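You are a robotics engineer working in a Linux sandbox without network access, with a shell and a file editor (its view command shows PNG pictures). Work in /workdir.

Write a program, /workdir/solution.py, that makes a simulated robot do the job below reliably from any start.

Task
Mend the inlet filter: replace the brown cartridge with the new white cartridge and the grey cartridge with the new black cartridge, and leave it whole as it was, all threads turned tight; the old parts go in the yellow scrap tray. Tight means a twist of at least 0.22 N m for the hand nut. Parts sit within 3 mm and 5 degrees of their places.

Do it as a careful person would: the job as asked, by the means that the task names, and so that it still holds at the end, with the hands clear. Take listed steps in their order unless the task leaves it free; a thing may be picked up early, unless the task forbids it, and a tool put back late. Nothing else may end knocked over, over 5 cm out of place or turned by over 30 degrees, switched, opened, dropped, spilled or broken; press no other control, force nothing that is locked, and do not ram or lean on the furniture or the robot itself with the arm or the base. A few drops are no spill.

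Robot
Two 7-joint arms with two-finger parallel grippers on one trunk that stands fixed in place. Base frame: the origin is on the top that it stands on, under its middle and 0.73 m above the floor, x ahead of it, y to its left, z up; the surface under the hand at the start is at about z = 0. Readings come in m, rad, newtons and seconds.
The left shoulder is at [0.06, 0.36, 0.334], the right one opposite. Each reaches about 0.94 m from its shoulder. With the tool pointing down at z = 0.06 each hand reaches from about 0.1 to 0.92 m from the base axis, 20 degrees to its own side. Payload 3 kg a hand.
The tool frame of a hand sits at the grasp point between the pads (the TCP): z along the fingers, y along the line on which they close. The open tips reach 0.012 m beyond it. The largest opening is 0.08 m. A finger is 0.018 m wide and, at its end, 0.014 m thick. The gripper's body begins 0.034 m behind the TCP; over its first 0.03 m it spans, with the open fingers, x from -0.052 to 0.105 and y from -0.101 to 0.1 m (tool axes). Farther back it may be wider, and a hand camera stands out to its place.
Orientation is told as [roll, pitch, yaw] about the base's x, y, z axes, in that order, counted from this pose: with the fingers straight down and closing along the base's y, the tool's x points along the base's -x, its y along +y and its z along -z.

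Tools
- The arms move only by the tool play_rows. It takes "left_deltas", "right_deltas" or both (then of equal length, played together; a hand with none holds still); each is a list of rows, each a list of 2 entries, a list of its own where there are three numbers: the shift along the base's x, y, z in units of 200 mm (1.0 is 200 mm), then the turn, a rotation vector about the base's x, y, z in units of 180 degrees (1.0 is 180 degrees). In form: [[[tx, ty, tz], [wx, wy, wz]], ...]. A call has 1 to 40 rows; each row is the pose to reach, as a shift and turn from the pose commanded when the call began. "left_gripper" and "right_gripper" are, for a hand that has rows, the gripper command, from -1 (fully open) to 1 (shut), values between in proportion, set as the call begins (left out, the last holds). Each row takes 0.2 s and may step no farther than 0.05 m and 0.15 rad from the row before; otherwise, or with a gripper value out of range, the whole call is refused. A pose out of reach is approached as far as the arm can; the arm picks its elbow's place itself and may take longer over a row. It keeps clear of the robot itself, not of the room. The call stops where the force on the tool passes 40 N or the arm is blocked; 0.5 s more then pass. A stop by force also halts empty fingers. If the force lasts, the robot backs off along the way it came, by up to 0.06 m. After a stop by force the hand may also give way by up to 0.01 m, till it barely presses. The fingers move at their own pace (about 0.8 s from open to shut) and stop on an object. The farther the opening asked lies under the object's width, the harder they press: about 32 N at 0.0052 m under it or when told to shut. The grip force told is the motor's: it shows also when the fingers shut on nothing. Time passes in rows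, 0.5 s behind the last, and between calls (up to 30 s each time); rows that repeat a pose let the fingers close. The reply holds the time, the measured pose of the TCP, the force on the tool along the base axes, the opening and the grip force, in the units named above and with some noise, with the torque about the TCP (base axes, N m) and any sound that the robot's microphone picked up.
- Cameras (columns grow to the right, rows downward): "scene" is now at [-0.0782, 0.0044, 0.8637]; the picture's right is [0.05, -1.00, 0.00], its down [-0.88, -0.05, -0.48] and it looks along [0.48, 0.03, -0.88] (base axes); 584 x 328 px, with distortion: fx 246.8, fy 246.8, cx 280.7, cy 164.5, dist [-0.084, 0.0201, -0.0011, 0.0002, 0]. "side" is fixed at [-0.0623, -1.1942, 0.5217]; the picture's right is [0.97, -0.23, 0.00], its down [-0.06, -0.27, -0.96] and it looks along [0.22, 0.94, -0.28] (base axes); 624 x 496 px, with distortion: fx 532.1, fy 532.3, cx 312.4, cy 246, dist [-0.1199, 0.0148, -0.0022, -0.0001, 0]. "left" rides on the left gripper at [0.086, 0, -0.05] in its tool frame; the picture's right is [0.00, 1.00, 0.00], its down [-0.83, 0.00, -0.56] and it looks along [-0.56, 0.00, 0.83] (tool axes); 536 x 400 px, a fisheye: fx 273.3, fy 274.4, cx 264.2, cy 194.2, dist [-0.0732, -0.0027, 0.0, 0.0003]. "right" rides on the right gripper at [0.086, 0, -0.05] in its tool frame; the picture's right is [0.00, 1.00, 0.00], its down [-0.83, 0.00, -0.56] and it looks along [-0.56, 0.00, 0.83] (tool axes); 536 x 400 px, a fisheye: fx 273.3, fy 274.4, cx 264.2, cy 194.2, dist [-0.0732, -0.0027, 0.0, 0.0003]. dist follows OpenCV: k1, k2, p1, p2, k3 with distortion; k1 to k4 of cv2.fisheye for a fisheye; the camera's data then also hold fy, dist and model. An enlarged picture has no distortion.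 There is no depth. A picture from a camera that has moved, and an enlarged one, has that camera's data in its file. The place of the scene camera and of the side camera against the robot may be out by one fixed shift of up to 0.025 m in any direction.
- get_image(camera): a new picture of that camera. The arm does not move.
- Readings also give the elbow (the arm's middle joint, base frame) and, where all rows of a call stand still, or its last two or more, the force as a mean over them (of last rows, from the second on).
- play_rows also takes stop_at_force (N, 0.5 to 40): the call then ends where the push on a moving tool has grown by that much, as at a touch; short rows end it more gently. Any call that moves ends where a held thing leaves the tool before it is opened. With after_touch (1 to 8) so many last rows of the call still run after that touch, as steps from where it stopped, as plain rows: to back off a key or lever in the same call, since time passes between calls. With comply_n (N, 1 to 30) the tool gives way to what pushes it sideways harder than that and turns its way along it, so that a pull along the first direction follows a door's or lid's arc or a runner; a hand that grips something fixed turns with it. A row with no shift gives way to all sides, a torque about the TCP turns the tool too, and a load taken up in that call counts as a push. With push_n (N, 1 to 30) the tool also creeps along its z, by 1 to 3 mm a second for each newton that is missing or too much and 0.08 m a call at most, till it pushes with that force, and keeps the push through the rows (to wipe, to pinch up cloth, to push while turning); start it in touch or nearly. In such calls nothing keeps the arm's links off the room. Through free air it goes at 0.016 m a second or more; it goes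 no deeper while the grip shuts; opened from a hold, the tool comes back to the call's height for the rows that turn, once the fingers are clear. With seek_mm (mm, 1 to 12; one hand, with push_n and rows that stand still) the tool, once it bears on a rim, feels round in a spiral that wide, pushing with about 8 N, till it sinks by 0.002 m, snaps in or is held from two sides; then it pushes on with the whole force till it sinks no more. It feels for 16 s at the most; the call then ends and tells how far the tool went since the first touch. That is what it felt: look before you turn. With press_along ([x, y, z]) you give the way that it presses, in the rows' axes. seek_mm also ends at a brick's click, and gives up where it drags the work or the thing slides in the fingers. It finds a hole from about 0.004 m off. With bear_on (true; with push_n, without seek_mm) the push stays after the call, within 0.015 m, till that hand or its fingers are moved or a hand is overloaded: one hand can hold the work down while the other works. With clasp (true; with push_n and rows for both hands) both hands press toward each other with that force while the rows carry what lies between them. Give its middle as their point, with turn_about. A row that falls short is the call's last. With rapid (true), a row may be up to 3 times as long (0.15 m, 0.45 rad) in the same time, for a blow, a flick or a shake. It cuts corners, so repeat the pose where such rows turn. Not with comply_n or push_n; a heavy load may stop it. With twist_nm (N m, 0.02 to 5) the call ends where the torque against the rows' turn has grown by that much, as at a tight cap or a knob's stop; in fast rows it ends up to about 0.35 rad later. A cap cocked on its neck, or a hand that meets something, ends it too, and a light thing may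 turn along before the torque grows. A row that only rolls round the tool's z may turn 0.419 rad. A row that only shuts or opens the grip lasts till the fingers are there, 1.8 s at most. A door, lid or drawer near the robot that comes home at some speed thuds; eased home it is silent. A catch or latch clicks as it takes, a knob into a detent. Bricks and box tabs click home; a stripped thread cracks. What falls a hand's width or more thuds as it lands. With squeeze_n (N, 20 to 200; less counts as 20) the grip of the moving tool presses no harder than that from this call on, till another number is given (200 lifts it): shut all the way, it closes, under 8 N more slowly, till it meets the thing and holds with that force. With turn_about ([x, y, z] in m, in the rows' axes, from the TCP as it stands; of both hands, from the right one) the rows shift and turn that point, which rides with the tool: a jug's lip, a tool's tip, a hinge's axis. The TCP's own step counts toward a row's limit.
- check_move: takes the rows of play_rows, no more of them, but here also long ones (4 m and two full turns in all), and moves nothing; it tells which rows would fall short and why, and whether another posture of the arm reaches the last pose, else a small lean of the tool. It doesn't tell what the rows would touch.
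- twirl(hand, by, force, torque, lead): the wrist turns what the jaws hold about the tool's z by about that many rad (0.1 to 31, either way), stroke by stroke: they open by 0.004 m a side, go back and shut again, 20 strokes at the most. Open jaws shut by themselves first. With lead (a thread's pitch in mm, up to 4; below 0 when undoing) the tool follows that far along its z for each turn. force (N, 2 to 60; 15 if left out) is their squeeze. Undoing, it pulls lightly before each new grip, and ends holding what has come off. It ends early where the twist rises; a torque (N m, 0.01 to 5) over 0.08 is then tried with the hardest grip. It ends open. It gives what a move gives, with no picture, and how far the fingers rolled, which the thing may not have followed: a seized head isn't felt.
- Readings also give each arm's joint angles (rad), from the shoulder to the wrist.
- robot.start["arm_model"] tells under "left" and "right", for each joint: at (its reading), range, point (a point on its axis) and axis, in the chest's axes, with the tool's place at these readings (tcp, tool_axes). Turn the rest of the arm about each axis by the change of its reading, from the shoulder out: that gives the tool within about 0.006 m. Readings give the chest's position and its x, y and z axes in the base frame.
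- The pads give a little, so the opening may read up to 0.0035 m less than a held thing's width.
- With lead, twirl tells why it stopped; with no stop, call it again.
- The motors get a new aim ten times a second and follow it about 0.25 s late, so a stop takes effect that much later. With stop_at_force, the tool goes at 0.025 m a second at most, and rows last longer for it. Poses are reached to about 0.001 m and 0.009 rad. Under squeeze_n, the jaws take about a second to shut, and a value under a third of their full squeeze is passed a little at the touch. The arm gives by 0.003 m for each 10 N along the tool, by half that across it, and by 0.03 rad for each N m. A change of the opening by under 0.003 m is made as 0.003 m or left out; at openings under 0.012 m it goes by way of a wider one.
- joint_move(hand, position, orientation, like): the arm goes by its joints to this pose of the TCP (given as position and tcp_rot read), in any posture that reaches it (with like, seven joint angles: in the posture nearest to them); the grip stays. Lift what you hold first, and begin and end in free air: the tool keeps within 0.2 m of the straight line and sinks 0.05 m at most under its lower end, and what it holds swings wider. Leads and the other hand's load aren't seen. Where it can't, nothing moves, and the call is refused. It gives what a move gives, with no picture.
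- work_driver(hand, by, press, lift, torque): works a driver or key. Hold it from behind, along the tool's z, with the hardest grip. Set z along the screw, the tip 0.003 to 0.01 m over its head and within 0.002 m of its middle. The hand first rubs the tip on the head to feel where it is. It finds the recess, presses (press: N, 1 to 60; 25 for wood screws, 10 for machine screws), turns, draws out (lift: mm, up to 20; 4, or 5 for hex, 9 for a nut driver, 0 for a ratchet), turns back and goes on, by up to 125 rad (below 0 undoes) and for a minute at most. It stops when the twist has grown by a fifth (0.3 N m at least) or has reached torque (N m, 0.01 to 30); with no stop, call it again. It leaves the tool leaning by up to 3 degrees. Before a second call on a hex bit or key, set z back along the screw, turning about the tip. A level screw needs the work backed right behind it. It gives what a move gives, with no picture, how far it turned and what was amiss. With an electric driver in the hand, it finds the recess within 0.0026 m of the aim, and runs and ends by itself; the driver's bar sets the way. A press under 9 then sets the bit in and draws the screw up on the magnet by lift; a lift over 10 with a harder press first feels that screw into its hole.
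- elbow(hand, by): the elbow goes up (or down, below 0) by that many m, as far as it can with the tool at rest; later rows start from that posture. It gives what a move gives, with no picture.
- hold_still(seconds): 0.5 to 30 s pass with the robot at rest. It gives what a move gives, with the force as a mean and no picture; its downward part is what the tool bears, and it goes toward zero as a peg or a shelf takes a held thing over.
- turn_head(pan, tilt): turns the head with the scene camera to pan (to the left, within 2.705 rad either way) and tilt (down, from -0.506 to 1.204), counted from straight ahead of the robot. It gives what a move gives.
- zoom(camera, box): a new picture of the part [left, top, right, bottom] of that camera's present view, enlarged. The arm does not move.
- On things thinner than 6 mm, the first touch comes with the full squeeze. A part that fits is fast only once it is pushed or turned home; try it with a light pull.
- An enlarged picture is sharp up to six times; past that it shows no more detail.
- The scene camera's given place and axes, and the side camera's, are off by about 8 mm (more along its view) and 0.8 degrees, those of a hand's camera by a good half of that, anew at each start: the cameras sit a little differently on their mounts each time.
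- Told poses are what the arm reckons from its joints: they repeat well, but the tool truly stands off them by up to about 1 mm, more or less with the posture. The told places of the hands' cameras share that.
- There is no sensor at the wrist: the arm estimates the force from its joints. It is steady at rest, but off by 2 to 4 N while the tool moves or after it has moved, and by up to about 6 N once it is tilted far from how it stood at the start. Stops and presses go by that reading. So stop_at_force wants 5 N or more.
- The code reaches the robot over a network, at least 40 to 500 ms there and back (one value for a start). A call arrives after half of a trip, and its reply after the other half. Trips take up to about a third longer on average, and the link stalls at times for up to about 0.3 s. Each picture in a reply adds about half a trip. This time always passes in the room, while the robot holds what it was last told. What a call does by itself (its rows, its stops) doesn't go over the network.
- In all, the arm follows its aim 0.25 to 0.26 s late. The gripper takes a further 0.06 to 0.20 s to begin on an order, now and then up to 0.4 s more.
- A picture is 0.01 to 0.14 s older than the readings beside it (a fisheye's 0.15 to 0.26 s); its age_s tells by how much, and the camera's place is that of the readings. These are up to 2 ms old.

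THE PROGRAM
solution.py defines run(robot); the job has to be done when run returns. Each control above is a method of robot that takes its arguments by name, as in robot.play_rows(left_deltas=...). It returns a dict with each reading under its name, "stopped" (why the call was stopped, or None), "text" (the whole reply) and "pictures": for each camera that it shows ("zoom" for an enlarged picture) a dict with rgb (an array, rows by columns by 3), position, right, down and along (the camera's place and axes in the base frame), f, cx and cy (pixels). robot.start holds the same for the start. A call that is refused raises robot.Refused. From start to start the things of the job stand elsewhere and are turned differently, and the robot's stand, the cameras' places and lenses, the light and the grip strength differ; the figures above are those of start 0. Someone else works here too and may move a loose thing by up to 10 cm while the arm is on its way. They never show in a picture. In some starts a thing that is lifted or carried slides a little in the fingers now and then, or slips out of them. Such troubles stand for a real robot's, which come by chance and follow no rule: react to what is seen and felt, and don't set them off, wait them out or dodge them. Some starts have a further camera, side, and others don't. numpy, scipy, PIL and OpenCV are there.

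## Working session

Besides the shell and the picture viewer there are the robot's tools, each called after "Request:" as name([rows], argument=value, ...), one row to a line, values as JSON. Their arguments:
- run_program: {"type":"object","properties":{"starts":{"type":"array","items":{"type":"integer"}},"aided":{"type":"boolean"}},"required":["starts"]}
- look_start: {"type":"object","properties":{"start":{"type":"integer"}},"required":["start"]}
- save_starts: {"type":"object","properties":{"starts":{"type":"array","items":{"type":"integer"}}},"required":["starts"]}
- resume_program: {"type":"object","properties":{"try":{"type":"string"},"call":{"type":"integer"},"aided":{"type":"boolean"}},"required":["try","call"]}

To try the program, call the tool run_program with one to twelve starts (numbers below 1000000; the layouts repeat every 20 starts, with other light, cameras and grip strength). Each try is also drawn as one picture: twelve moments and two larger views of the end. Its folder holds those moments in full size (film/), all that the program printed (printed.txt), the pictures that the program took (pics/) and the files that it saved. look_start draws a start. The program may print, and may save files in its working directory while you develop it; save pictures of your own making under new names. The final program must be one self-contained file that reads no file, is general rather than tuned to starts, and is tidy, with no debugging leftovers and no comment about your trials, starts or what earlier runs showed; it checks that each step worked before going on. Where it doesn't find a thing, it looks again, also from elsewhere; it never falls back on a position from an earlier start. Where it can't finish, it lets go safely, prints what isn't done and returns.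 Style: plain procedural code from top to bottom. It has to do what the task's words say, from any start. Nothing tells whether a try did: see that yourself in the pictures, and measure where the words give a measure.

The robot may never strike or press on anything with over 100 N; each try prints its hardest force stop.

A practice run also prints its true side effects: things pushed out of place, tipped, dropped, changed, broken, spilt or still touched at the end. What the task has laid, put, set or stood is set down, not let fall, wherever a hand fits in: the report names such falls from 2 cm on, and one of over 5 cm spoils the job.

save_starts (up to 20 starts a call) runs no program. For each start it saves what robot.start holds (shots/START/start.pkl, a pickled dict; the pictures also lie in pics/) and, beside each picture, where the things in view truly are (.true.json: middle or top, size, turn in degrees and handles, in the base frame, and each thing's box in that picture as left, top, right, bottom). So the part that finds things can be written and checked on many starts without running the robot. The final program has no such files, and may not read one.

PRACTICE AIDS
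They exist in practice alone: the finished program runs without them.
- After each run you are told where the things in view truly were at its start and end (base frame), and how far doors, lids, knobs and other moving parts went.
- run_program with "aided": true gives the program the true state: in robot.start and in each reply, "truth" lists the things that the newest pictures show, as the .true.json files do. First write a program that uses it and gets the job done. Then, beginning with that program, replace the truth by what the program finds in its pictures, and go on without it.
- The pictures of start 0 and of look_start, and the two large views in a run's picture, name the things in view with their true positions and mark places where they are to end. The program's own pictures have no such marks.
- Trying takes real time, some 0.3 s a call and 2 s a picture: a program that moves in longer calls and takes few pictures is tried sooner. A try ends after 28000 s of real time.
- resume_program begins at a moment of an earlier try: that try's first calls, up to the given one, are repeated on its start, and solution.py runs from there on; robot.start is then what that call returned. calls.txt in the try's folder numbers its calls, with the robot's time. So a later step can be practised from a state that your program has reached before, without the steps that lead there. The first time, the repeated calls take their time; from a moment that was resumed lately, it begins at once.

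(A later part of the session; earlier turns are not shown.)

```bash
cd /workdir; python3 -c "
import json,pickle,glob
for i in range(20):
    th={}
    for f in glob.glob(f'shots/{i}/pics/*.true.json'):
        for t in json.load(open(f))['things']: th[t['name']]=t
    s=pickle.load(open(f'shots/{i}/start.pkl','rb'))
    print('---',i,'side' in s['pictures'],s['left_position'],s['right_position'],s['head pan, tilt'], s['pictures']['scene']['position'])
    st=sorted([t for t in th.values() if 'foot_top_z' in t and 'clear sleeve' in th and t['centre'][:2]==th['clear sleeve']['centre'][:2]],key=lambda t:t['foot_top_z'][0])
    print('  at',st[0]['centre'][:2],st[0]['yaw'],' '.join('%s%s'%(t['name'].replace(' cartridge',''),[int(round(1000*z)) for z in t['foot_top_z']]) for t in st))
    print('  ',' | '.join('%s %s %s'%(n.replace(' cartridge',''),t.get('centre',t.get('top')),t.get('yaw')) if 'size' in t else str(t) for n,t in sorted(th.items()) if t not in st and n!='scrap tray'))
"
```

```text
--- 0 True [0.5343, 0.1458, 0.4067] [0.5808, -0.3163, 0.3787] [0.054, 1.073] [-0.0782  0.0044  0.8637]
  at [0.322, -0.025] -90.0 clear sleeve[40, 130] brown[46, 68] grey[68, 90] strainer disc[90, 103] orange[103, 123] filter lid[124, 142] hand nut[142, 164]
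   black [0.403, 0.244, 0.023] -107.0 | filter leaflet [0.594, -0.015, 0.133] -89.0 | white [0.449, -0.009, 0.023] -8.0 | yellow scrap tray [0.392, -0.245, 0.023] -90.0
--- 1 True [0.5096, 0.2687, 0.3552] [0.5964, -0.2917, 0.3961] [0.01, 1.091] [-7.990e-02  8.000e-04  8.622e-01]
  at [0.322, 0.025] -90.0 filter head[12, 156] clear sleeve[40, 130] brown[46, 68] grey[68, 90] strainer disc[90, 103] orange[103, 123] filter lid[124, 142] hand nut[142, 164]
   black [0.437, 0.294, 0.023] -30.0 | filter leaflet [0.59, 0.027, 0.133] -91.0 | {'name': 'small yellow t-shirt', 'centre': [0.407, 0.529, 0.028], 'corners': [[0.412, 0.629, 0.038], [0.316, 0.607, 0.013], [0.391, 0.418, 0.011], [0.524, 0.481, 0.007]], 'top_z': 0.073, 'own_corners': [[0.344, 0.547, 0.002], [0.373, 0.46, 0.002], [0.403, 0.433, 0.001], [0.363, 0.611, 0.001]], 'lies_open': 0.2, 'neck': [0.507, 0.508, 0.002], 'box': [343, -24, 489, 129]} | white [0.312, 0.15, 0.023] 66.0 | yellow scrap tray [0.392, -0.195, 0.023] -90.0
--- 2 True [0.5229, 0.2437, 0.3631] [0.5818, -0.3244, 0.3401] [-0.094, 1.117] [-0.0829 -0.0073  0.8602]
  at [0.272, -0.025] -90.0 clear sleeve[40, 130] brown[46, 68] grey[68, 90] strainer disc[90, 103] orange[103, 123] filter lid[124, 142] hand nut[142, 164]
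   black [0.313, 0.285, 0.023] 103.0 | {'name': 'blue handkerchief', 'centre': [0.801, 0.353, 0.071], 'corners': [[0.86, 0.469, 0.071], [0.683, 0.41, 0.071], [0.741, 0.231, 0.071], [0.918, 0.29, 0.071]], 'top_z': 0.072, 'own_corners': [[0.741, 0.231, 0.071], [0.918, 0.29, 0.071], [0.86, 0.469, 0.071], [0.683, 0.41, 0.071]], 'lies_open': 1.0, 'box': [257, 200, 375, 290]} | filter leaflet [0.544, -0.006, 0.133] -90.0 | {'name': 'small yellow t-shirt', 'centre': [0.357, 0.479, 0.028], 'corners': [[0.362, 0.579, 0.038], [0.266, 0.557, 0.013], [0.341, 0.368, 0.011], [0.474, 0.431, 0.007]], 'top_z': 0.073, 'own_corners': [[0.294, 0.497, 0.002], [0.323, 0.41, 0.002], [0.353, 0.383, 0.001], [0.313, 0.561, 0.001]], 'lies_open': 0.2, 'neck': [0.457, 0.458, 0.002], 'box': [327, -61, 492, 100]} | white [0.41, 0.274, 0.023] 36.0 | yellow scrap tray [0.342, -0.245, 0.023] -90.0
--- 3 True [0.6324, 0.1582, 0.3728] [0.6209, -0.3096, 0.3668] [0.154, 1.131] [-0.0848  0.0116  0.8592]
  at [0.272, -0.025] -90.0 clear sleeve[40, 130] brown[46, 68] grey[68, 90] strainer disc[90, 103] orange[103, 123] filter lid[124, 142] hand nut[142, 164]
   black [0.386, 0.034, 0.023] 67.0 | {'name': 'blue handkerchief', 'centre': [0.801, 0.353, 0.071], 'corners': [[0.86, 0.469, 0.071], [0.683, 0.41, 0.071], [0.741, 0.231, 0.071], [0.918, 0.29, 0.071]], 'top_z': 0.072, 'own_corners': [[0.741, 0.231, 0.071], [0.918, 0.29, 0.071], [0.86, 0.469, 0.071], [0.683, 0.41, 0.071]], 'lies_open': 1.0, 'box': [315, 134, 426, 254]} | filter leaflet [0.544, -0.06, 0.133] -90.0 | {'name': 'pink handkerchief', 'centre': [0.853, 0.102, 0.071], 'corners': [[0.782, 0.213, 0.071], [0.737, 0.031, 0.071], [0.918, -0.014, 0.071], [0.964, 0.169, 0.071]], 'top_z': 0.072, 'own_corners': [[0.737, 0.031, 0.071], [0.918, -0.014, 0.071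], [0.964, 0.169, 0.071], [0.782, 0.213, 0.071]], 'lies_open': 1.0, 'box': [176, 167, 301, 270]} | white [0.347, 0.226, 0.023] 160.0
--- 4 True [0.5201, 0.3228, 0.3709] [0.5426, -0.1373, 0.3332] [0.0, 1.098] [-0.0805  0.      0.8617]
  at [0.322, 0.025] -90.0 grey work board[0, 21] filter head[12, 156] clear sleeve[40, 130] brown[46, 68] grey[68, 90] strainer disc[90, 103] orange[103, 123] filter lid[124, 142] hand nut[142, 164]
   black [0.296, 0.245, 0.023] -26.0 | filter leaflet [0.589, 0.053, 0.133] -90.0 | {'name': 'small yellow t-shirt', 'centre': [0.407, 0.529, 0.028], 'corners': [[0.412, 0.629, 0.038], [0.316, 0.607, 0.013], [0.391, 0.418, 0.011], [0.524, 0.481, 0.007]], 'top_z': 0.073, 'own_corners': [[0.344, 0.547, 0.002], [0.373, 0.46, 0.002], [0.403, 0.433, 0.001], [0.363, 0.611, 0.001]], 'lies_open': 0.2, 'neck': [0.507, 0.508, 0.002], 'box': [316, -36, 471, 115]} | white [0.393, 0.237, 0.023] 48.0 | yellow scrap tray [0.392, -0.195, 0.023] -90.0
--- 5 True [0.5681, 0.2456, 0.3463] [0.5629, -0.3275, 0.3318] [0.044, 1.063] [-0.0772  0.0037  0.8645]
  at [0.272, -0.025] -90.0 clear sleeve[40, 130] brown[46, 68] grey[68, 90] strainer disc[90, 103] orange[103, 123] filter lid[124, 142] hand nut[142, 164]
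   black [0.275, 0.081, 0.023] -130.0 | {'name': 'blue handkerchief', 'centre': [0.801, 0.353, 0.071], 'corners': [[0.86, 0.469, 0.071], [0.683, 0.41, 0.071], [0.741, 0.231, 0.071], [0.918, 0.29, 0.071]], 'top_z': 0.072, 'own_corners': [[0.741, 0.231, 0.071], [0.918, 0.29, 0.071], [0.86, 0.469, 0.071], [0.683, 0.41, 0.071]], 'lies_open': 1.0, 'box': [259, 184, 383, 284]} | filter leaflet [0.538, -0.072, 0.133] -87.0 | {'name': 'pink handkerchief', 'centre': [0.853, 0.102, 0.071], 'corners': [[0.782, 0.213, 0.071], [0.737, 0.031, 0.071], [0.918, -0.014, 0.071], [0.964, 0.169, 0.071]], 'top_z': 0.072, 'own_corners': [[0.737, 0.031, 0.071], [0.918, -0.014, 0.071], [0.964, 0.169, 0.071], [0.782, 0.213, 0.071]], 'lies_open': 1.0, 'box': [140, 211, 248, 296]} | {'name': 'small yellow t-shirt', 'centre': [0.357, 0.479, 0.028], 'corners': [[0.362, 0.579, 0.038], [0.266, 0.557, 0.013], [0.341, 0.368, 0.011], [0.474, 0.431, 0.007]], 'top_z': 0.073, 'own_corners': [[0.294, 0.497, 0.002], [0.323, 0.41, 0.002], [0.353, 0.383, 0.001], [0.313, 0.561, 0.001]], 'lies_open': 0.2, 'neck': [0.457, 0.458, 0.002], 'box': [327, -79, 505, 89]} | white [0.383, 0.255, 0.023] 147.0 | yellow scrap tray [0.342, -0.245, 0.023] -90.0
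--- 6 True [0.6081, 0.3307, 0.4076] [0.6412, -0.2335, 0.336] [0.23, 1.105] [-0.0833  0.0179  0.8612]
  at [0.322, 0.025] -90.0 clear sleeve[40, 130] brown[46, 68] grey[68, 90] strainer disc[90, 103] orange[103, 123] filter lid[124, 142] hand nut[142, 164]
   black [0.341, 0.295, 0.023] -135.0 | {'name': 'blue handkerchief', 'centre': [0.851, 0.403, 0.071], 'corners': [[0.91, 0.519, 0.071], [0.733, 0.46, 0.071], [0.791, 0.281, 0.071], [0.968, 0.34, 0.071]], 'top_z': 0.072, 'own_corners': [[0.791, 0.281, 0.071], [0.968, 0.34, 0.071], [0.91, 0.519, 0.071], [0.733, 0.46, 0.071]], 'lies_open': 1.0, 'box': [236, 167, 354, 265]} | filter leaflet [0.597, 0.023, 0.133] -90.0 | white [0.406, 0.07, 0.023] 160.0 | yellow scrap tray [0.392, -0.195, 0.023] -90.0
--- 7 True [0.5028, 0.1852, 0.384] [0.6526, -0.2422, 0.3458] [-0.093, 1.138] [-0.085  -0.007   0.8586]
  at [0.272, 0.025] -90.0 filter head[12, 156] clear sleeve[40, 130] brown[46, 68] grey[68, 90] strainer disc[90, 103] orange[103, 123] filter lid[124, 142] hand nut[142, 164]
   black [0.238, 0.131, 0.023] 142.0 | filter leaflet [0.541, -0.009, 0.133] -90.0 | white [0.398, 0.086, 0.023] -106.0
--- 8 True [0.5468, 0.3126, 0.3246] [0.6025, -0.1844, 0.3138] [0.012, 1.072] [-0.0779  0.001   0.8639]
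  at [0.322, 0.025] -90.0 filter head[12, 156] clear sleeve[40, 130] brown[46, 68] grey[68, 90] strainer disc[90, 103] orange[103, 123] filter lid[124, 142] hand nut[142, 164]
   black [0.438, 0.325, 0.023] -162.0 | {'name': 'blue handkerchief', 'centre': [0.851, 0.403, 0.071], 'corners': [[0.91, 0.519, 0.071], [0.733, 0.46, 0.071], [0.791, 0.281, 0.071], [0.968, 0.34, 0.071]], 'top_z': 0.072, 'own_corners': [[0.791, 0.281, 0.071], [0.968, 0.34, 0.071], [0.91, 0.519, 0.071], [0.733, 0.46, 0.071]], 'lies_open': 1.0, 'box': [246, 226, 369, 309]} | filter leaflet [0.582, 0.054, 0.133] -90.0 | {'name': 'small yellow t-shirt', 'centre': [0.407, 0.529, 0.028], 'corners': [[0.412, 0.629, 0.038], [0.316, 0.607, 0.013], [0.391, 0.418, 0.011], [0.524, 0.481, 0.007]], 'top_z': 0.073, 'own_corners': [[0.344, 0.547, 0.002], [0.373, 0.46, 0.002], [0.403, 0.433, 0.001], [0.363, 0.611, 0.001]], 'lies_open': 0.2, 'neck': [0.507, 0.508, 0.002], 'box': [323, -55, 495, 116]} | white [0.312, 0.132, 0.023] -53.0 | yellow scrap tray [0.392, -0.195, 0.023] -90.0
--- 9 True [0.4934, 0.2323, 0.3651] [0.4673, -0.2795, 0.4185] [0.14, 1.094] [-0.081   0.0111  0.8619]
  at [0.272, -0.025] -90.0 clear sleeve[40, 130] brown[46, 68] grey[68, 90] strainer disc[90, 103] orange[103, 123] filter lid[124, 142] hand nut[142, 164]
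   black [0.368, -0.004, 0.023] -91.0 | {'name': 'blue handkerchief', 'centre': [0.801, 0.353, 0.071], 'corners': [[0.86, 0.469, 0.071], [0.683, 0.41, 0.071], [0.741, 0.231, 0.071], [0.918, 0.29, 0.071]], 'top_z': 0.072, 'own_corners': [[0.741, 0.231, 0.071], [0.918, 0.29, 0.071], [0.86, 0.469, 0.071], [0.683, 0.41, 0.071]], 'lies_open': 1.0, 'box': [264, 213, 376, 296]} | filter leaflet [0.542, -0.025, 0.133] -90.0 | {'name': 'small yellow t-shirt', 'centre': [0.357, 0.479, 0.028], 'corners': [[0.362, 0.579, 0.038], [0.266, 0.557, 0.013], [0.341, 0.368, 0.011], [0.474, 0.431, 0.007]], 'top_z': 0.073, 'own_corners': [[0.294, 0.497, 0.002], [0.323, 0.41, 0.002], [0.353, 0.383, 0.001], [0.313, 0.561, 0.001]], 'lies_open': 0.2, 'neck': [0.457, 0.458, 0.002], 'box': [336, -46, 493, 112]} | white [0.347, 0.289, 0.023] 57.0 | yellow scrap tray [0.342, -0.245, 0.023] -90.0
--- 10 True [0.5012, 0.1563, 0.3481] [0.4801, -0.2197, 0.315] [-0.105, 1.112] [-0.0825 -0.0081  0.8605]
  at [0.272, -0.025] -90.0 grey work board[0, 21] filter head[12, 156] clear sleeve[40, 130] brown[46, 68] grey[68, 90] strainer disc[90, 103] orange[103, 123] filter lid[124, 142] hand nut[142, 164]
   black [0.377, 0.051, 0.023] -160.0 | filter leaflet [0.54, -0.042, 0.133] -87.0 | white [0.295, 0.221, 0.023] -46.0 | yellow scrap tray [0.342, -0.245, 0.023] -90.0
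--- 11 True [0.5325, 0.1876, 0.3546] [0.4866, -0.2421, 0.3342] [-0.105, 1.08] [-0.0792 -0.0085  0.8632]
  at [0.322, -0.025] -90.0 grey work board[0, 21] filter head[12, 156] clear sleeve[40, 130] brown[46, 68] grey[68, 90] strainer disc[90, 103] orange[103, 123] filter lid[124, 142] hand nut[142, 164]
   black [0.323, 0.137, 0.023] 18.0 | filter leaflet [0.588, -0.019, 0.133] -90.0 | white [0.398, 0.153, 0.023] -64.0 | yellow scrap tray [0.392, -0.245, 0.023] -90.0
--- 12 True [0.5198, 0.2947, 0.3824] [0.4957, -0.2113, 0.3969] [0.141, 1.068] [-0.0784  0.0117  0.8641]
  at [0.322, 0.025] -90.0 clear sleeve[40, 130] brown[46, 68] grey[68, 90] strainer disc[90, 103] orange[103, 123] filter lid[124, 142] hand nut[142, 164]
   black [0.302, 0.215, 0.023] -23.0 | filter leaflet [0.586, 0.015, 0.133] -88.0 | {'name': 'small yellow t-shirt', 'centre': [0.407, 0.529, 0.028], 'corners': [[0.412, 0.629, 0.038], [0.316, 0.607, 0.013], [0.391, 0.418, 0.011], [0.524, 0.481, 0.007]], 'top_z': 0.073, 'own_corners': [[0.344, 0.547, 0.002], [0.373, 0.46, 0.002], [0.403, 0.433, 0.001], [0.363, 0.611, 0.001]], 'lies_open': 0.2, 'neck': [0.507, 0.508, 0.002], 'box': [332, -37, 483, 115]} | white [0.435, 0.211, 0.023] 38.0 | yellow scrap tray [0.392, -0.195, 0.023] -90.0
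--- 13 True [0.5077, 0.2542, 0.3275] [0.5852, -0.1962, 0.317] [0.173, 1.068] [-0.0789  0.0142  0.8641]
  at [0.322, 0.025] -90.0 grey work board[0, 21] filter head[12, 156] clear sleeve[40, 130] brown[46, 68] grey[68, 90] strainer disc[90, 103] orange[103, 123] filter lid[124, 142] hand nut[142, 164]
   black [0.347, 0.265, 0.023] -158.0 | filter leaflet [0.588, 0.017, 0.133] -90.0 | {'name': 'small yellow t-shirt', 'centre': [0.407, 0.529, 0.028], 'corners': [[0.412, 0.629, 0.038], [0.316, 0.607, 0.013], [0.391, 0.418, 0.011], [0.524, 0.481, 0.007]], 'top_z': 0.073, 'own_corners': [[0.344, 0.547, 0.002], [0.373, 0.46, 0.002], [0.403, 0.433, 0.001], [0.363, 0.611, 0.001]], 'lies_open': 0.2, 'neck': [0.507, 0.508, 0.002], 'box': [357, -27, 507, 139]} | white [0.429, 0.212, 0.023] -100.0 | yellow scrap tray [0.392, -0.195, 0.023] -90.0
--- 14 True [0.6043, 0.243, 0.4135] [0.5189, -0.1652, 0.4099] [-0.082, 1.072] [-0.0782 -0.0067  0.8639]
  at [0.322, 0.025] -90.0 clear sleeve[40, 130] brown[46, 68] grey[68, 90] strainer disc[90, 103] orange[103, 123] filter lid[124, 142] hand nut[142, 164]
   black [0.436, 0.342, 0.023] 101.0 | filter leaflet [0.592, 0.025, 0.133] -90.0 | white [0.451, 0.076, 0.023] 129.0 | yellow scrap tray [0.392, -0.195, 0.023] -90.0
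--- 15 True [0.5305, 0.2792, 0.3554] [0.5493, -0.1908, 0.3482] [-0.066, 1.093] [-0.0803 -0.0052  0.862 ]
  at [0.322, 0.025] -90.0 filter head[12, 156] clear sleeve[40, 130] brown[46, 68] grey[68, 90] strainer disc[90, 103] orange[103, 123] filter lid[124, 142] hand nut[142, 164]
   black [0.431, 0.27, 0.023] -72.0 | {'name': 'blue handkerchief', 'centre': [0.851, 0.403, 0.071], 'corners': [[0.91, 0.519, 0.071], [0.733, 0.46, 0.071], [0.791, 0.281, 0.071], [0.968, 0.34, 0.071]], 'top_z': 0.072, 'own_corners': [[0.791, 0.281, 0.071], [0.968, 0.34, 0.071], [0.91, 0.519, 0.071], [0.733, 0.46, 0.071]], 'lies_open': 1.0, 'box': [264, 226, 376, 306]} | filter leaflet [0.597, 0.041, 0.133] -90.0 | {'name': 'small yellow t-shirt', 'centre': [0.407, 0.529, 0.028], 'corners': [[0.412, 0.629, 0.038], [0.316, 0.607, 0.013], [0.391, 0.418, 0.011], [0.524, 0.481, 0.007]], 'top_z': 0.073, 'own_corners': [[0.344, 0.547, 0.002], [0.373, 0.46, 0.002], [0.403, 0.433, 0.001], [0.363, 0.611, 0.001]], 'lies_open': 0.2, 'neck': [0.507, 0.508, 0.002], 'box': [339, -38, 494, 122]} | white [0.302, 0.174, 0.023] -38.0 | yellow scrap tray [0.392, -0.195, 0.023] -90.0
--- 16 True [0.5574, 0.1179, 0.3518] [0.6085, -0.3327, 0.3709] [-0.079, 1.058] [-0.0769 -0.0065  0.865 ]
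  at [0.322, -0.075] -90.0 filter head[12, 156] clear sleeve[40, 130] brown[46, 68] grey[68, 90] strainer disc[90, 103] orange[103, 123] filter lid[124, 142] hand nut[142, 164]
   black [0.459, 0.208, 0.023] -131.0 | {'name': 'blue handkerchief', 'centre': [0.851, 0.303, 0.071], 'corners': [[0.91, 0.419, 0.071], [0.733, 0.36, 0.071], [0.791, 0.181, 0.071], [0.968, 0.24, 0.071]], 'top_z': 0.072, 'own_corners': [[0.791, 0.181, 0.071], [0.968, 0.24, 0.071], [0.91, 0.419, 0.071], [0.733, 0.36, 0.071]], 'lies_open': 1.0, 'box': [299, 213, 408, 302]} | filter leaflet [0.595, -0.055, 0.133] -91.0 | {'name': 'pink handkerchief', 'centre': [0.903, 0.052, 0.071], 'corners': [[0.832, 0.163, 0.071], [0.787, -0.019, 0.071], [0.968, -0.064, 0.071], [1.014, 0.119, 0.071]], 'top_z': 0.072, 'own_corners': [[0.787, -0.019, 0.071], [0.968, -0.064, 0.071], [1.014, 0.119, 0.071], [0.832, 0.163, 0.071]], 'lies_open': 1.0, 'box': [179, 285, 278, 313]} | white [0.387, 0.245, 0.023] 6.0 | yellow scrap tray [0.392, -0.295, 0.023] -90.0
--- 17 True [0.5566, 0.0558, 0.3318] [0.4918, -0.3451, 0.3653] [-0.148, 1.101] [-0.0818 -0.0117  0.8615]
  at [0.322, -0.075] -90.0 grey work board[0, 21] filter head[12, 156] clear sleeve[40, 130] brown[46, 68] grey[68, 90] strainer disc[90, 103] orange[103, 123] filter lid[124, 142] hand nut[142, 164]
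   black [0.396, 0.048, 0.023] -66.0 | filter leaflet [0.588, -0.06, 0.133] -92.0 | {'name': 'pink handkerchief', 'centre': [0.903, 0.052, 0.071], 'corners': [[0.832, 0.163, 0.071], [0.787, -0.019, 0.071], [0.968, -0.064, 0.071], [1.014, 0.119, 0.071]], 'top_z': 0.072, 'own_corners': [[0.787, -0.019, 0.071], [0.968, -0.064, 0.071], [1.014, 0.119, 0.071], [0.832, 0.163, 0.071]], 'lies_open': 1.0, 'box': [206, 287, 308, 312]} | white [0.289, 0.064, 0.023] -142.0 | yellow scrap tray [0.392, -0.295, 0.023] -90.0
--- 18 True [0.6281, 0.2242, 0.3492] [0.5992, -0.28, 0.366] [-0.222, 1.138] [-0.0865 -0.0166  0.8586]
  at [0.272, -0.025] -90.0 clear sleeve[40, 130] brown[46, 68] grey[68, 90] strainer disc[90, 103] orange[103, 123] filter lid[124, 142] hand nut[142, 164]
   black [0.279, 0.088, 0.023] 2.0 | {'name': 'blue handkerchief', 'centre': [0.801, 0.353, 0.071], 'corners': [[0.86, 0.469, 0.071], [0.683, 0.41, 0.071], [0.741, 0.231, 0.071], [0.918, 0.29, 0.071]], 'top_z': 0.072, 'own_corners': [[0.741, 0.231, 0.071], [0.918, 0.29, 0.071], [0.86, 0.469, 0.071], [0.683, 0.41, 0.071]], 'lies_open': 1.0, 'box': [270, 139, 400, 262]} | filter leaflet [0.529, -0.032, 0.133] -89.0 | {'name': 'pink handkerchief', 'centre': [0.853, 0.102, 0.071], 'corners': [[0.782, 0.213, 0.071], [0.737, 0.031, 0.071], [0.918, -0.014, 0.071], [0.964, 0.169, 0.071]], 'top_z': 0.072, 'own_corners': [[0.737, 0.031, 0.071], [0.918, -0.014, 0.071], [0.964, 0.169, 0.071], [0.782, 0.213, 0.071]], 'lies_open': 1.0, 'box': [139, 173, 257, 277]} | white [0.253, 0.197, 0.023] 53.0 | yellow scrap tray [0.342, -0.245, 0.023] -90.0
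--- 19 True [0.5593, 0.2952, 0.3536] [0.6447, -0.1895, 0.4072] [-0.047, 0.969] [-0.0684 -0.0043  0.8728]
  at [0.322, 0.025] -90.0 clear sleeve[40, 130] brown[46, 68] grey[68, 90] strainer disc[90, 103] orange[103, 123] filter lid[124, 142] hand nut[142, 164]
   black [0.439, 0.24, 0.023] -109.0 | {'name': 'blue handkerchief', 'centre': [0.851, 0.403, 0.071], 'corners': [[0.91, 0.519, 0.071], [0.733, 0.46, 0.071], [0.791, 0.281, 0.071], [0.968, 0.34, 0.071]], 'top_z': 0.072, 'own_corners': [[0.791, 0.281, 0.071], [0.968, 0.34, 0.071], [0.91, 0.519, 0.071], [0.733, 0.46, 0.071]], 'lies_open': 1.0, 'box': [261, 209, 378, 295]} | filter leaflet [0.597, 0.052, 0.133] -90.0 | {'name': 'small yellow t-shirt', 'centre': [0.407, 0.529, 0.028], 'corners': [[0.412, 0.629, 0.038], [0.316, 0.607, 0.013], [0.391, 0.418, 0.011], [0.524, 0.481, 0.007]], 'top_z': 0.073, 'own_corners': [[0.344, 0.547, 0.002], [0.373, 0.46, 0.002], [0.403, 0.433, 0.001], [0.363, 0.611, 0.001]], 'lies_open': 0.2, 'neck': [0.507, 0.508, 0.002], 'box': [330, -56, 496, 107]} | white [0.371, 0.129, 0.023] 100.0
```

View /workdir/v/sc0.png

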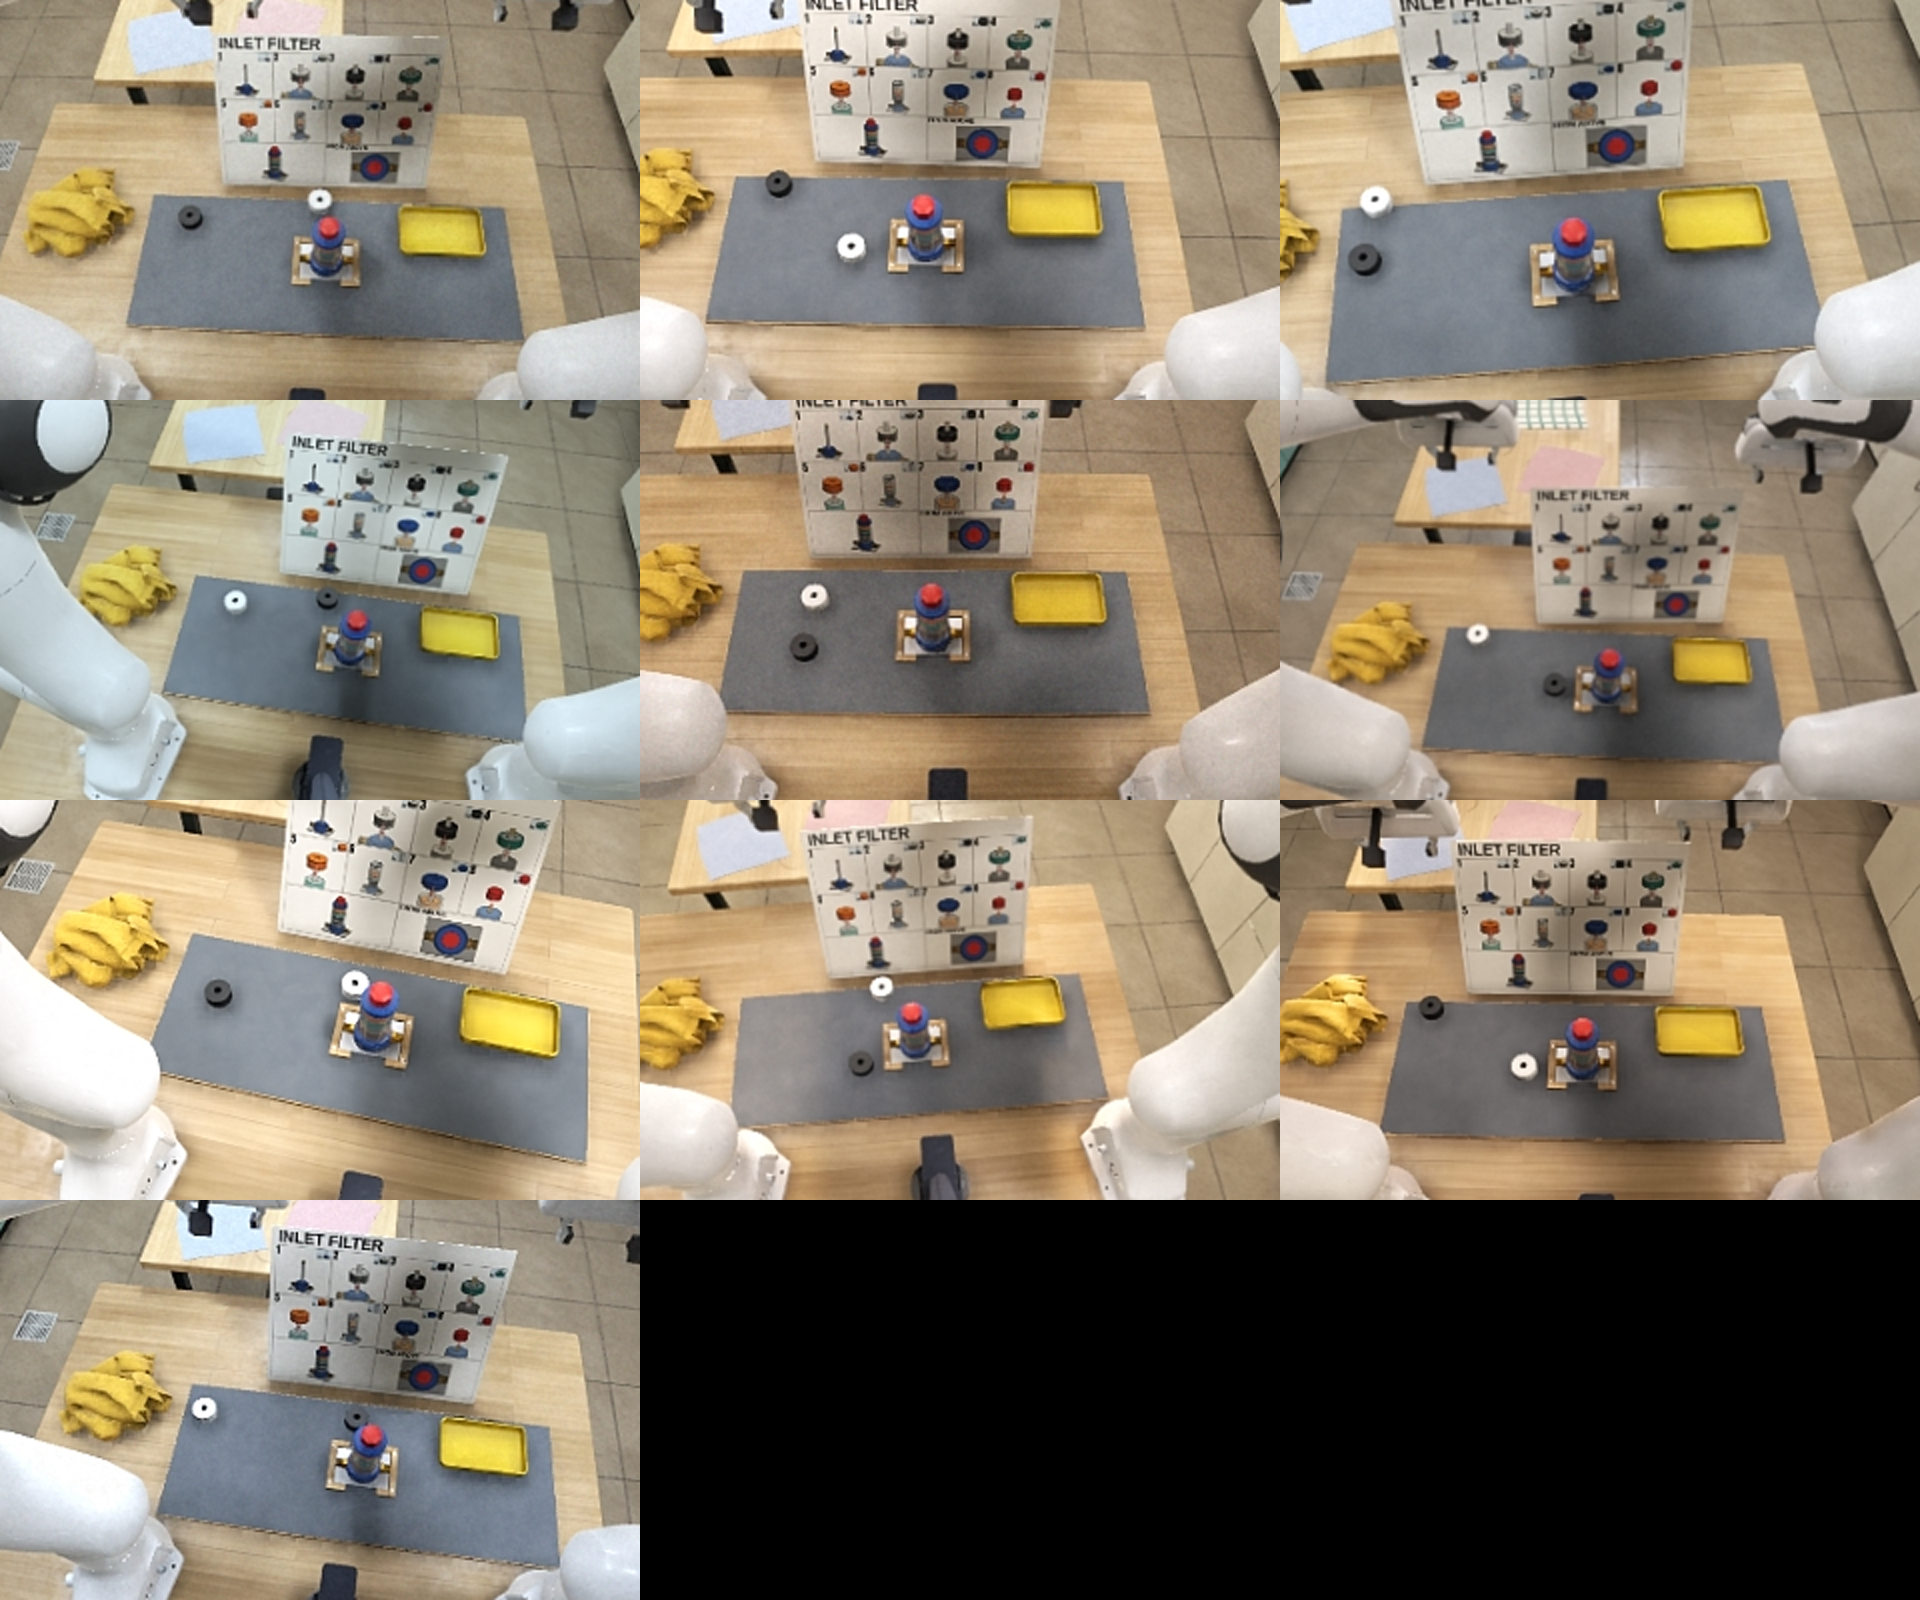

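```bash
cd /workdir; cat > solution.py <<'EOF'
import numpy as np, cv2, pickle
def run(robot):
    def sv(n,r,c):
        cv2.imwrite(n+'.png', r['pictures'][c]['rgb'][:,:,::-1])
        print(n,{k:v for k,v in r['pictures'][c].items() if k!='rgb'}, r['pictures'][c]['rgb'].shape, r['time'])
    r=robot.zoom(camera='scene',box=[230,62,360,150]); sv('leaf',r,'zoom'); print(r['text'])
    r=robot.zoom(camera='scene',box=[265,140,325,200]); sv('filt',r,'zoom')
    r=robot.zoom(camera='side',box=[305,240,405,330]); sv('side',r,'zoom')
    r=robot.zoom(camera='left',box=[30,65,311,254]); sv('leaf2',r,'zoom')
    r=robot.zoom(camera='scene',box=[200,130,390,230]); sv('mat',r,'zoom')
    r=robot.play_rows(left_deltas=[[[-0.1*k,-0.05*k,-0.04*k],[0,0,0]] for k in range(1,14)])
    print(r['text'],list(r['pictures']), list(r))
    r=robot.get_image(camera='left'); sv('l1',r,'left')
    print([m for m in dir(robot) if not m.startswith('_')])
EOF
```

```text
(no output)
```

Request:
run_program(starts=[0], aided=true)

```text
start 0: the program crashed; ended at 0 s after 1 calls; force stops 0; side effects: none; picture: runs/002_start0/film.png
truly, at the start (base frame, m): white cartridge middle [0.449, -0.009, 0.023], turned -8.0 degrees; black cartridge middle [0.403, 0.244, 0.023], turned -107.0 degrees; strainer disc middle [0.322, -0.025, 0.097], turned -90.0 degrees; orange cartridge middle [0.322, -0.025, 0.113], turned -90.0 degrees; clear sleeve middle [0.322, -0.025, 0.085], turned -90.0 degrees; filter lid middle [0.322, -0.025, 0.133], turned -90.0 degrees; hand nut middle [0.322, -0.025, 0.153], turned -90.0 degrees; brown cartridge middle [0.322, -0.025, 0.057], turned -90.0 degrees; grey cartridge middle [0.322, -0.025, 0.079], turned -90.0 degrees; scrap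 tray top [0.392, -0.245, 0.016], turned -90.0 degrees; filter leaflet middle [0.594, -0.015, 0.133], turned -89.0 degrees; yellow scrap tray middle [0.392, -0.245, 0.023], turned -90.0 degrees
truly, at the end (base frame, m): white cartridge middle [0.449, -0.009, 0.023], turned -8.0 degrees; black cartridge middle [0.403, 0.244, 0.023], turned -107.0 degrees; strainer disc middle [0.322, -0.025, 0.097], turned -90.0 degrees; orange cartridge middle [0.322, -0.025, 0.113], turned -90.0 degrees; clear sleeve middle [0.322, -0.025, 0.085], turned -90.0 degrees; filter lid middle [0.322, -0.025, 0.133], turned -90.0 degrees; hand nut middle [0.322, -0.025, 0.153], turned -90.0 degrees; brown cartridge middle [0.322, -0.025, 0.057], turned -90.0 degrees; grey cartridge middle [0.322, -0.025, 0.079], turned -90.0 degrees; scrap tray top [0.392, -0.245, 0.016], turned -90.0 degrees; filter leaflet middle [0.594, -0.015, 0.133], turned -89.0 degrees; yellow scrap tray middle [0.392, -0.245, 0.023], turned -90.0 degrees
Traceback (most recent call last):
  File "solution.py", line 6, in run
    r=robot.zoom(camera='scene',box=[230,62,360,150]); sv('leaf',r,'zoom'); print(r['text'])
                                                       ~~^^^^^^^^^^^^^^^^^
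  File "solution.py", line 5, in sv
    print(n,{k:v for k,v in r['pictures'][c].items() if k!='rgb'}, r['pictures'][c]['rgb'].shape, r['time'])
                                                                                                  ~^^^^^^^^
KeyError: 'time'
```

```bash
cd /workdir; sed -i "s/, r\['time'\])/, list(r))/" solution.py
```

```text
(no output)
```

Request:
run_program(starts=[0], aided=true)

```text
start 0: the program ran to its end; ended at 4 s after 7 calls; force stops 0; side effects: none; picture: runs/003_start0/film.png
truly, at the start (base frame, m): white cartridge middle [0.449, -0.009, 0.023], turned -8.0 degrees; black cartridge middle [0.403, 0.244, 0.023], turned -107.0 degrees; strainer disc middle [0.322, -0.025, 0.097], turned -90.0 degrees; orange cartridge middle [0.322, -0.025, 0.113], turned -90.0 degrees; clear sleeve middle [0.322, -0.025, 0.085], turned -90.0 degrees; filter lid middle [0.322, -0.025, 0.133], turned -90.0 degrees; hand nut middle [0.322, -0.025, 0.153], turned -90.0 degrees; brown cartridge middle [0.322, -0.025, 0.057], turned -90.0 degrees; grey cartridge middle [0.322, -0.025, 0.079], turned -90.0 degrees; scrap tray top [0.392, -0.245, 0.016], turned -90.0 degrees; filter leaflet middle [0.594, -0.015, 0.133], turned -89.0 degrees; yellow scrap tray middle [0.392, -0.245, 0.023], turned -90.0 degrees
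truly, at the end (base frame, m): white cartridge middle [0.449, -0.009, 0.023], turned -8.0 degrees; black cartridge middle [0.403, 0.244, 0.023], turned -107.0 degrees; strainer disc middle [0.322, -0.025, 0.097], turned -90.0 degrees; orange cartridge middle [0.322, -0.025, 0.113], turned -90.0 degrees; clear sleeve middle [0.322, -0.025, 0.085], turned -90.0 degrees; filter lid middle [0.322, -0.025, 0.133], turned -90.0 degrees; hand nut middle [0.322, -0.025, 0.153], turned -90.0 degrees; brown cartridge middle [0.322, -0.025, 0.057], turned -90.0 degrees; grey cartridge middle [0.322, -0.025, 0.079], turned -90.0 degrees; scrap tray top [0.392, -0.245, 0.016], turned -90.0 degrees; filter head middle [0.322, -0.025, 0.084], turned -90.0 degrees; grey work board middle [0.322, -0.025, 0.011], turned -90.0 degrees; filter leaflet middle [0.594, -0.015, 0.133], turned -89.0 degrees; yellow scrap tray middle [0.392, -0.245, 0.023], turned -90.0 degrees
-0.2786]), 'f': 2914.4, 'cx': 76.7, 'cy': 32.8, 'age_s': 0.022} (497, 624, 3) ['stopped', 'text', '5.48 times; it has an f, cx and cy of its own', 'truth', 'pictures']
leaf2 {'position': array([0.4479, 0.1464, 0.4577]), 'right': array([-2.e-03,  1.e+00, -3.e-04]), 'down': array([0.8256, 0.0018, 0.5644]), 'along': array([ 0.5644,  0.001 , -0.8256]), 'f': 298.4, 'cx': 478.6, 'cy': 348.1, 'age_s': 0.188} (536, 536, 3) ['stopped', 'text', '1.09 times; it has an f, cx and cy of its own', 'truth', 'pictures']
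mat {'position': array([-0.0782,  0.0044,  0.8637]), 'right': array([ 0.054 , -0.9985,  0.    ]), 'down': array([-0.8774, -0.0475, -0.4774]), 'along': array([ 0.4767,  0.0258, -0.8787]), 'f': 744.2, 'cx': 246.9, 'cy': 115.3, 'age_s': 0.02} (327, 584, 3) ['stopped', 'text', '3.02 times; it has an f, cx and cy of its own', 'truth', 'pictures']
time: 4.2
left_position: [0.2744, 0.0162, 0.3023]
left_tcp_rot: [0.0, -0.003, 0.002]
left_force: [-0.5, -0.8, -0.6]
left_wrist_torque: [0.2, 0.03, 0.04]
left_grip_width: 0.0799
left_grip_force: 0.1
left_joint angles: [0.557, -0.44, 0.442, 2.564, 0.216, 0.991, 0.843]
left_elbow: [-0.016, 0.3659, 0.6519]
right_position: [0.5808, -0.3163, 0.3786]
right_tcp_rot: [0.0, 0.0, 0.0]
right_force: [0.1, 0.0, 0.0]
right_wrist_torque: [0.0, 0.01, 0.0]
right_grip_width: 0.0799
right_grip_force: 0.1
right_joint angles: [0.026, -0.106, 0.056, 2.072, 0.007, 1.178, 0.079]
right_elbow: [0.1082, -0.354, 0.657]
left joints allow a turn about the tool's z of: [5.411, -1.745]
chest position: [0.0001, -0.0002, 0.3339]
chest axes: [[1.0, 0.0, 0.0], [0.0, 1.0, 0.0], [0.0, 0.0, 1.0]]
head pan, tilt: [0.054, 1.073] [] ['stopped', 'text', 'time', 'left_position', 'left_tcp_rot', 'left_force', 'left_wrist_torque', 'left_grip_width', 'left_grip_force', 'left_joint angles', 'left_elbow', 'right_position', 'right_tcp_rot', 'right_force', 'right_wrist_torque', 'right_grip_width', 'right_grip_force', 'right_joint angles', 'right_elbow', "left joints allow a turn about the tool's z of", 'chest position', 'chest axes', 'head pan, tilt', 'truth', 'pictures']
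l1 {'position': array([0.1878, 0.0164, 0.3534]), 'right': array([-2.4e-03,  1.0e+00, -3.0e-04]), 'down': array([0.8254, 0.0022, 0.5645]), 'along': array([ 0.5645,  0.0011, -0.8254]), 'f': 273.3, 'cx': 264.2, 'cy': 194.2, 'fy': 274.4, 'dist': array([-0.0732, -0.0027,  0.    ,  0.0003]), 'model': 'fisheye', 'age_s': 0.2} (400, 536, 3) ['stopped', 'text', 'taken', 'truth', 'pictures']
['Refused', 'start']
```

```bash
cd /workdir; ls -R runs/003_start0; cat runs/003_start0/calls.txt | cut -c1-300; head -c 1500 runs/003_start0/printed.txt
```

```text
runs/003_start0:
calls.txt
film
film.png
filt.png
l1.png
leaf.png
leaf2.png
mat.png
pics
printed.txt
side.png
solution.py

runs/003_start0/film:
00_0s.png
01_0s.png
02_0s.png
03_0s.png
04_0s.png
05_0s.png
06_4s.png
07_4s.png
08_4s.png
09_4s.png
10_4s.png
11_4s.png

runs/003_start0/pics:
000_left.json
000_left.png
000_right.json
000_right.png
000_scene.json
000_scene.png
000_side.json
000_side.png
001_zoom.json
001_zoom.png
002_zoom.json
002_zoom.png
003_zoom.json
003_zoom.png
004_zoom.json
004_zoom.png
005_zoom.json
005_zoom.png
007_left.json
007_left.png
1 0.1 s zoom
2 0.3 s zoom
3 0.5 s zoom
4 0.7 s zoom
5 0.9 s zoom
6 4.2 s play_rows
7 4.3 s get_image
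leaf {'position': array([-0.0782,  0.0044,  0.8637]), 'right': array([ 0.054 , -0.9985,  0.    ]), 'down': array([-0.8774, -0.0475, -0.4774]), 'along': array([ 0.4767,  0.0258, -0.8787]), 'f': 896.1, 'cx': 238.4, 'cy': 379.8, 'age_s': 0.028} (327, 584, 3) ['stopped', 'text', '3.63 times; it has an f, cx and cy of its own', 'truth', 'pictures']
3.63 times; it has an f, cx and cy of its own
filt {'position': array([-0.0782,  0.0044,  0.8637]), 'right': array([ 0.054 , -0.9985,  0.    ]), 'down': array([-0.8774, -0.0475, -0.4774]), 'along': array([ 0.4767,  0.0258, -0.8787]), 'f': 1341.4, 'cx': 213.6, 'cy': 133.5, 'age_s': 0.018} (327, 584, 3) ['stopped', 'text', '5.44 times; it has an f, cx and cy of its own', 'truth', 'pictures']
side {'position': array([-0.0623, -1.1942,  0.5217]), 'right': array([ 0.9742, -0.2256,  0.    ]), 'down': array([-0.0629, -0.2714, -0.9604]), 'along': array([ 0.2167,  0.9356, -0.2786]), 'f': 2914.4, 'cx': 76.7, 'cy': 32.8, 'age_s': 0.022} (497, 624, 3) ['stopped', 'text', '5.48 times; it has an f, cx and cy of its own', 'truth', 'pictures']
leaf2 {'position': array([0.4479, 0.1464, 0.4577]), 'right': array([-2.e-03,  1.e+00, -3.e-04]), 'down': array([0.8256, 0.0018, 0.5644]), 'along': array([ 0.5644,  0.001 , -0.8256]), 'f': 298.4, 'cx': 478.6, 'cy': 348.1, 'age_s': 0.188} (536, 536, 3) ['stopped', 'text', '1.09 times; it has an f, cx and cy of its own', 'truth', 'pictures']
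mat {'position': array([-0.0782,  0.0044,  0.8637]), 'right': array([ 0.054
```

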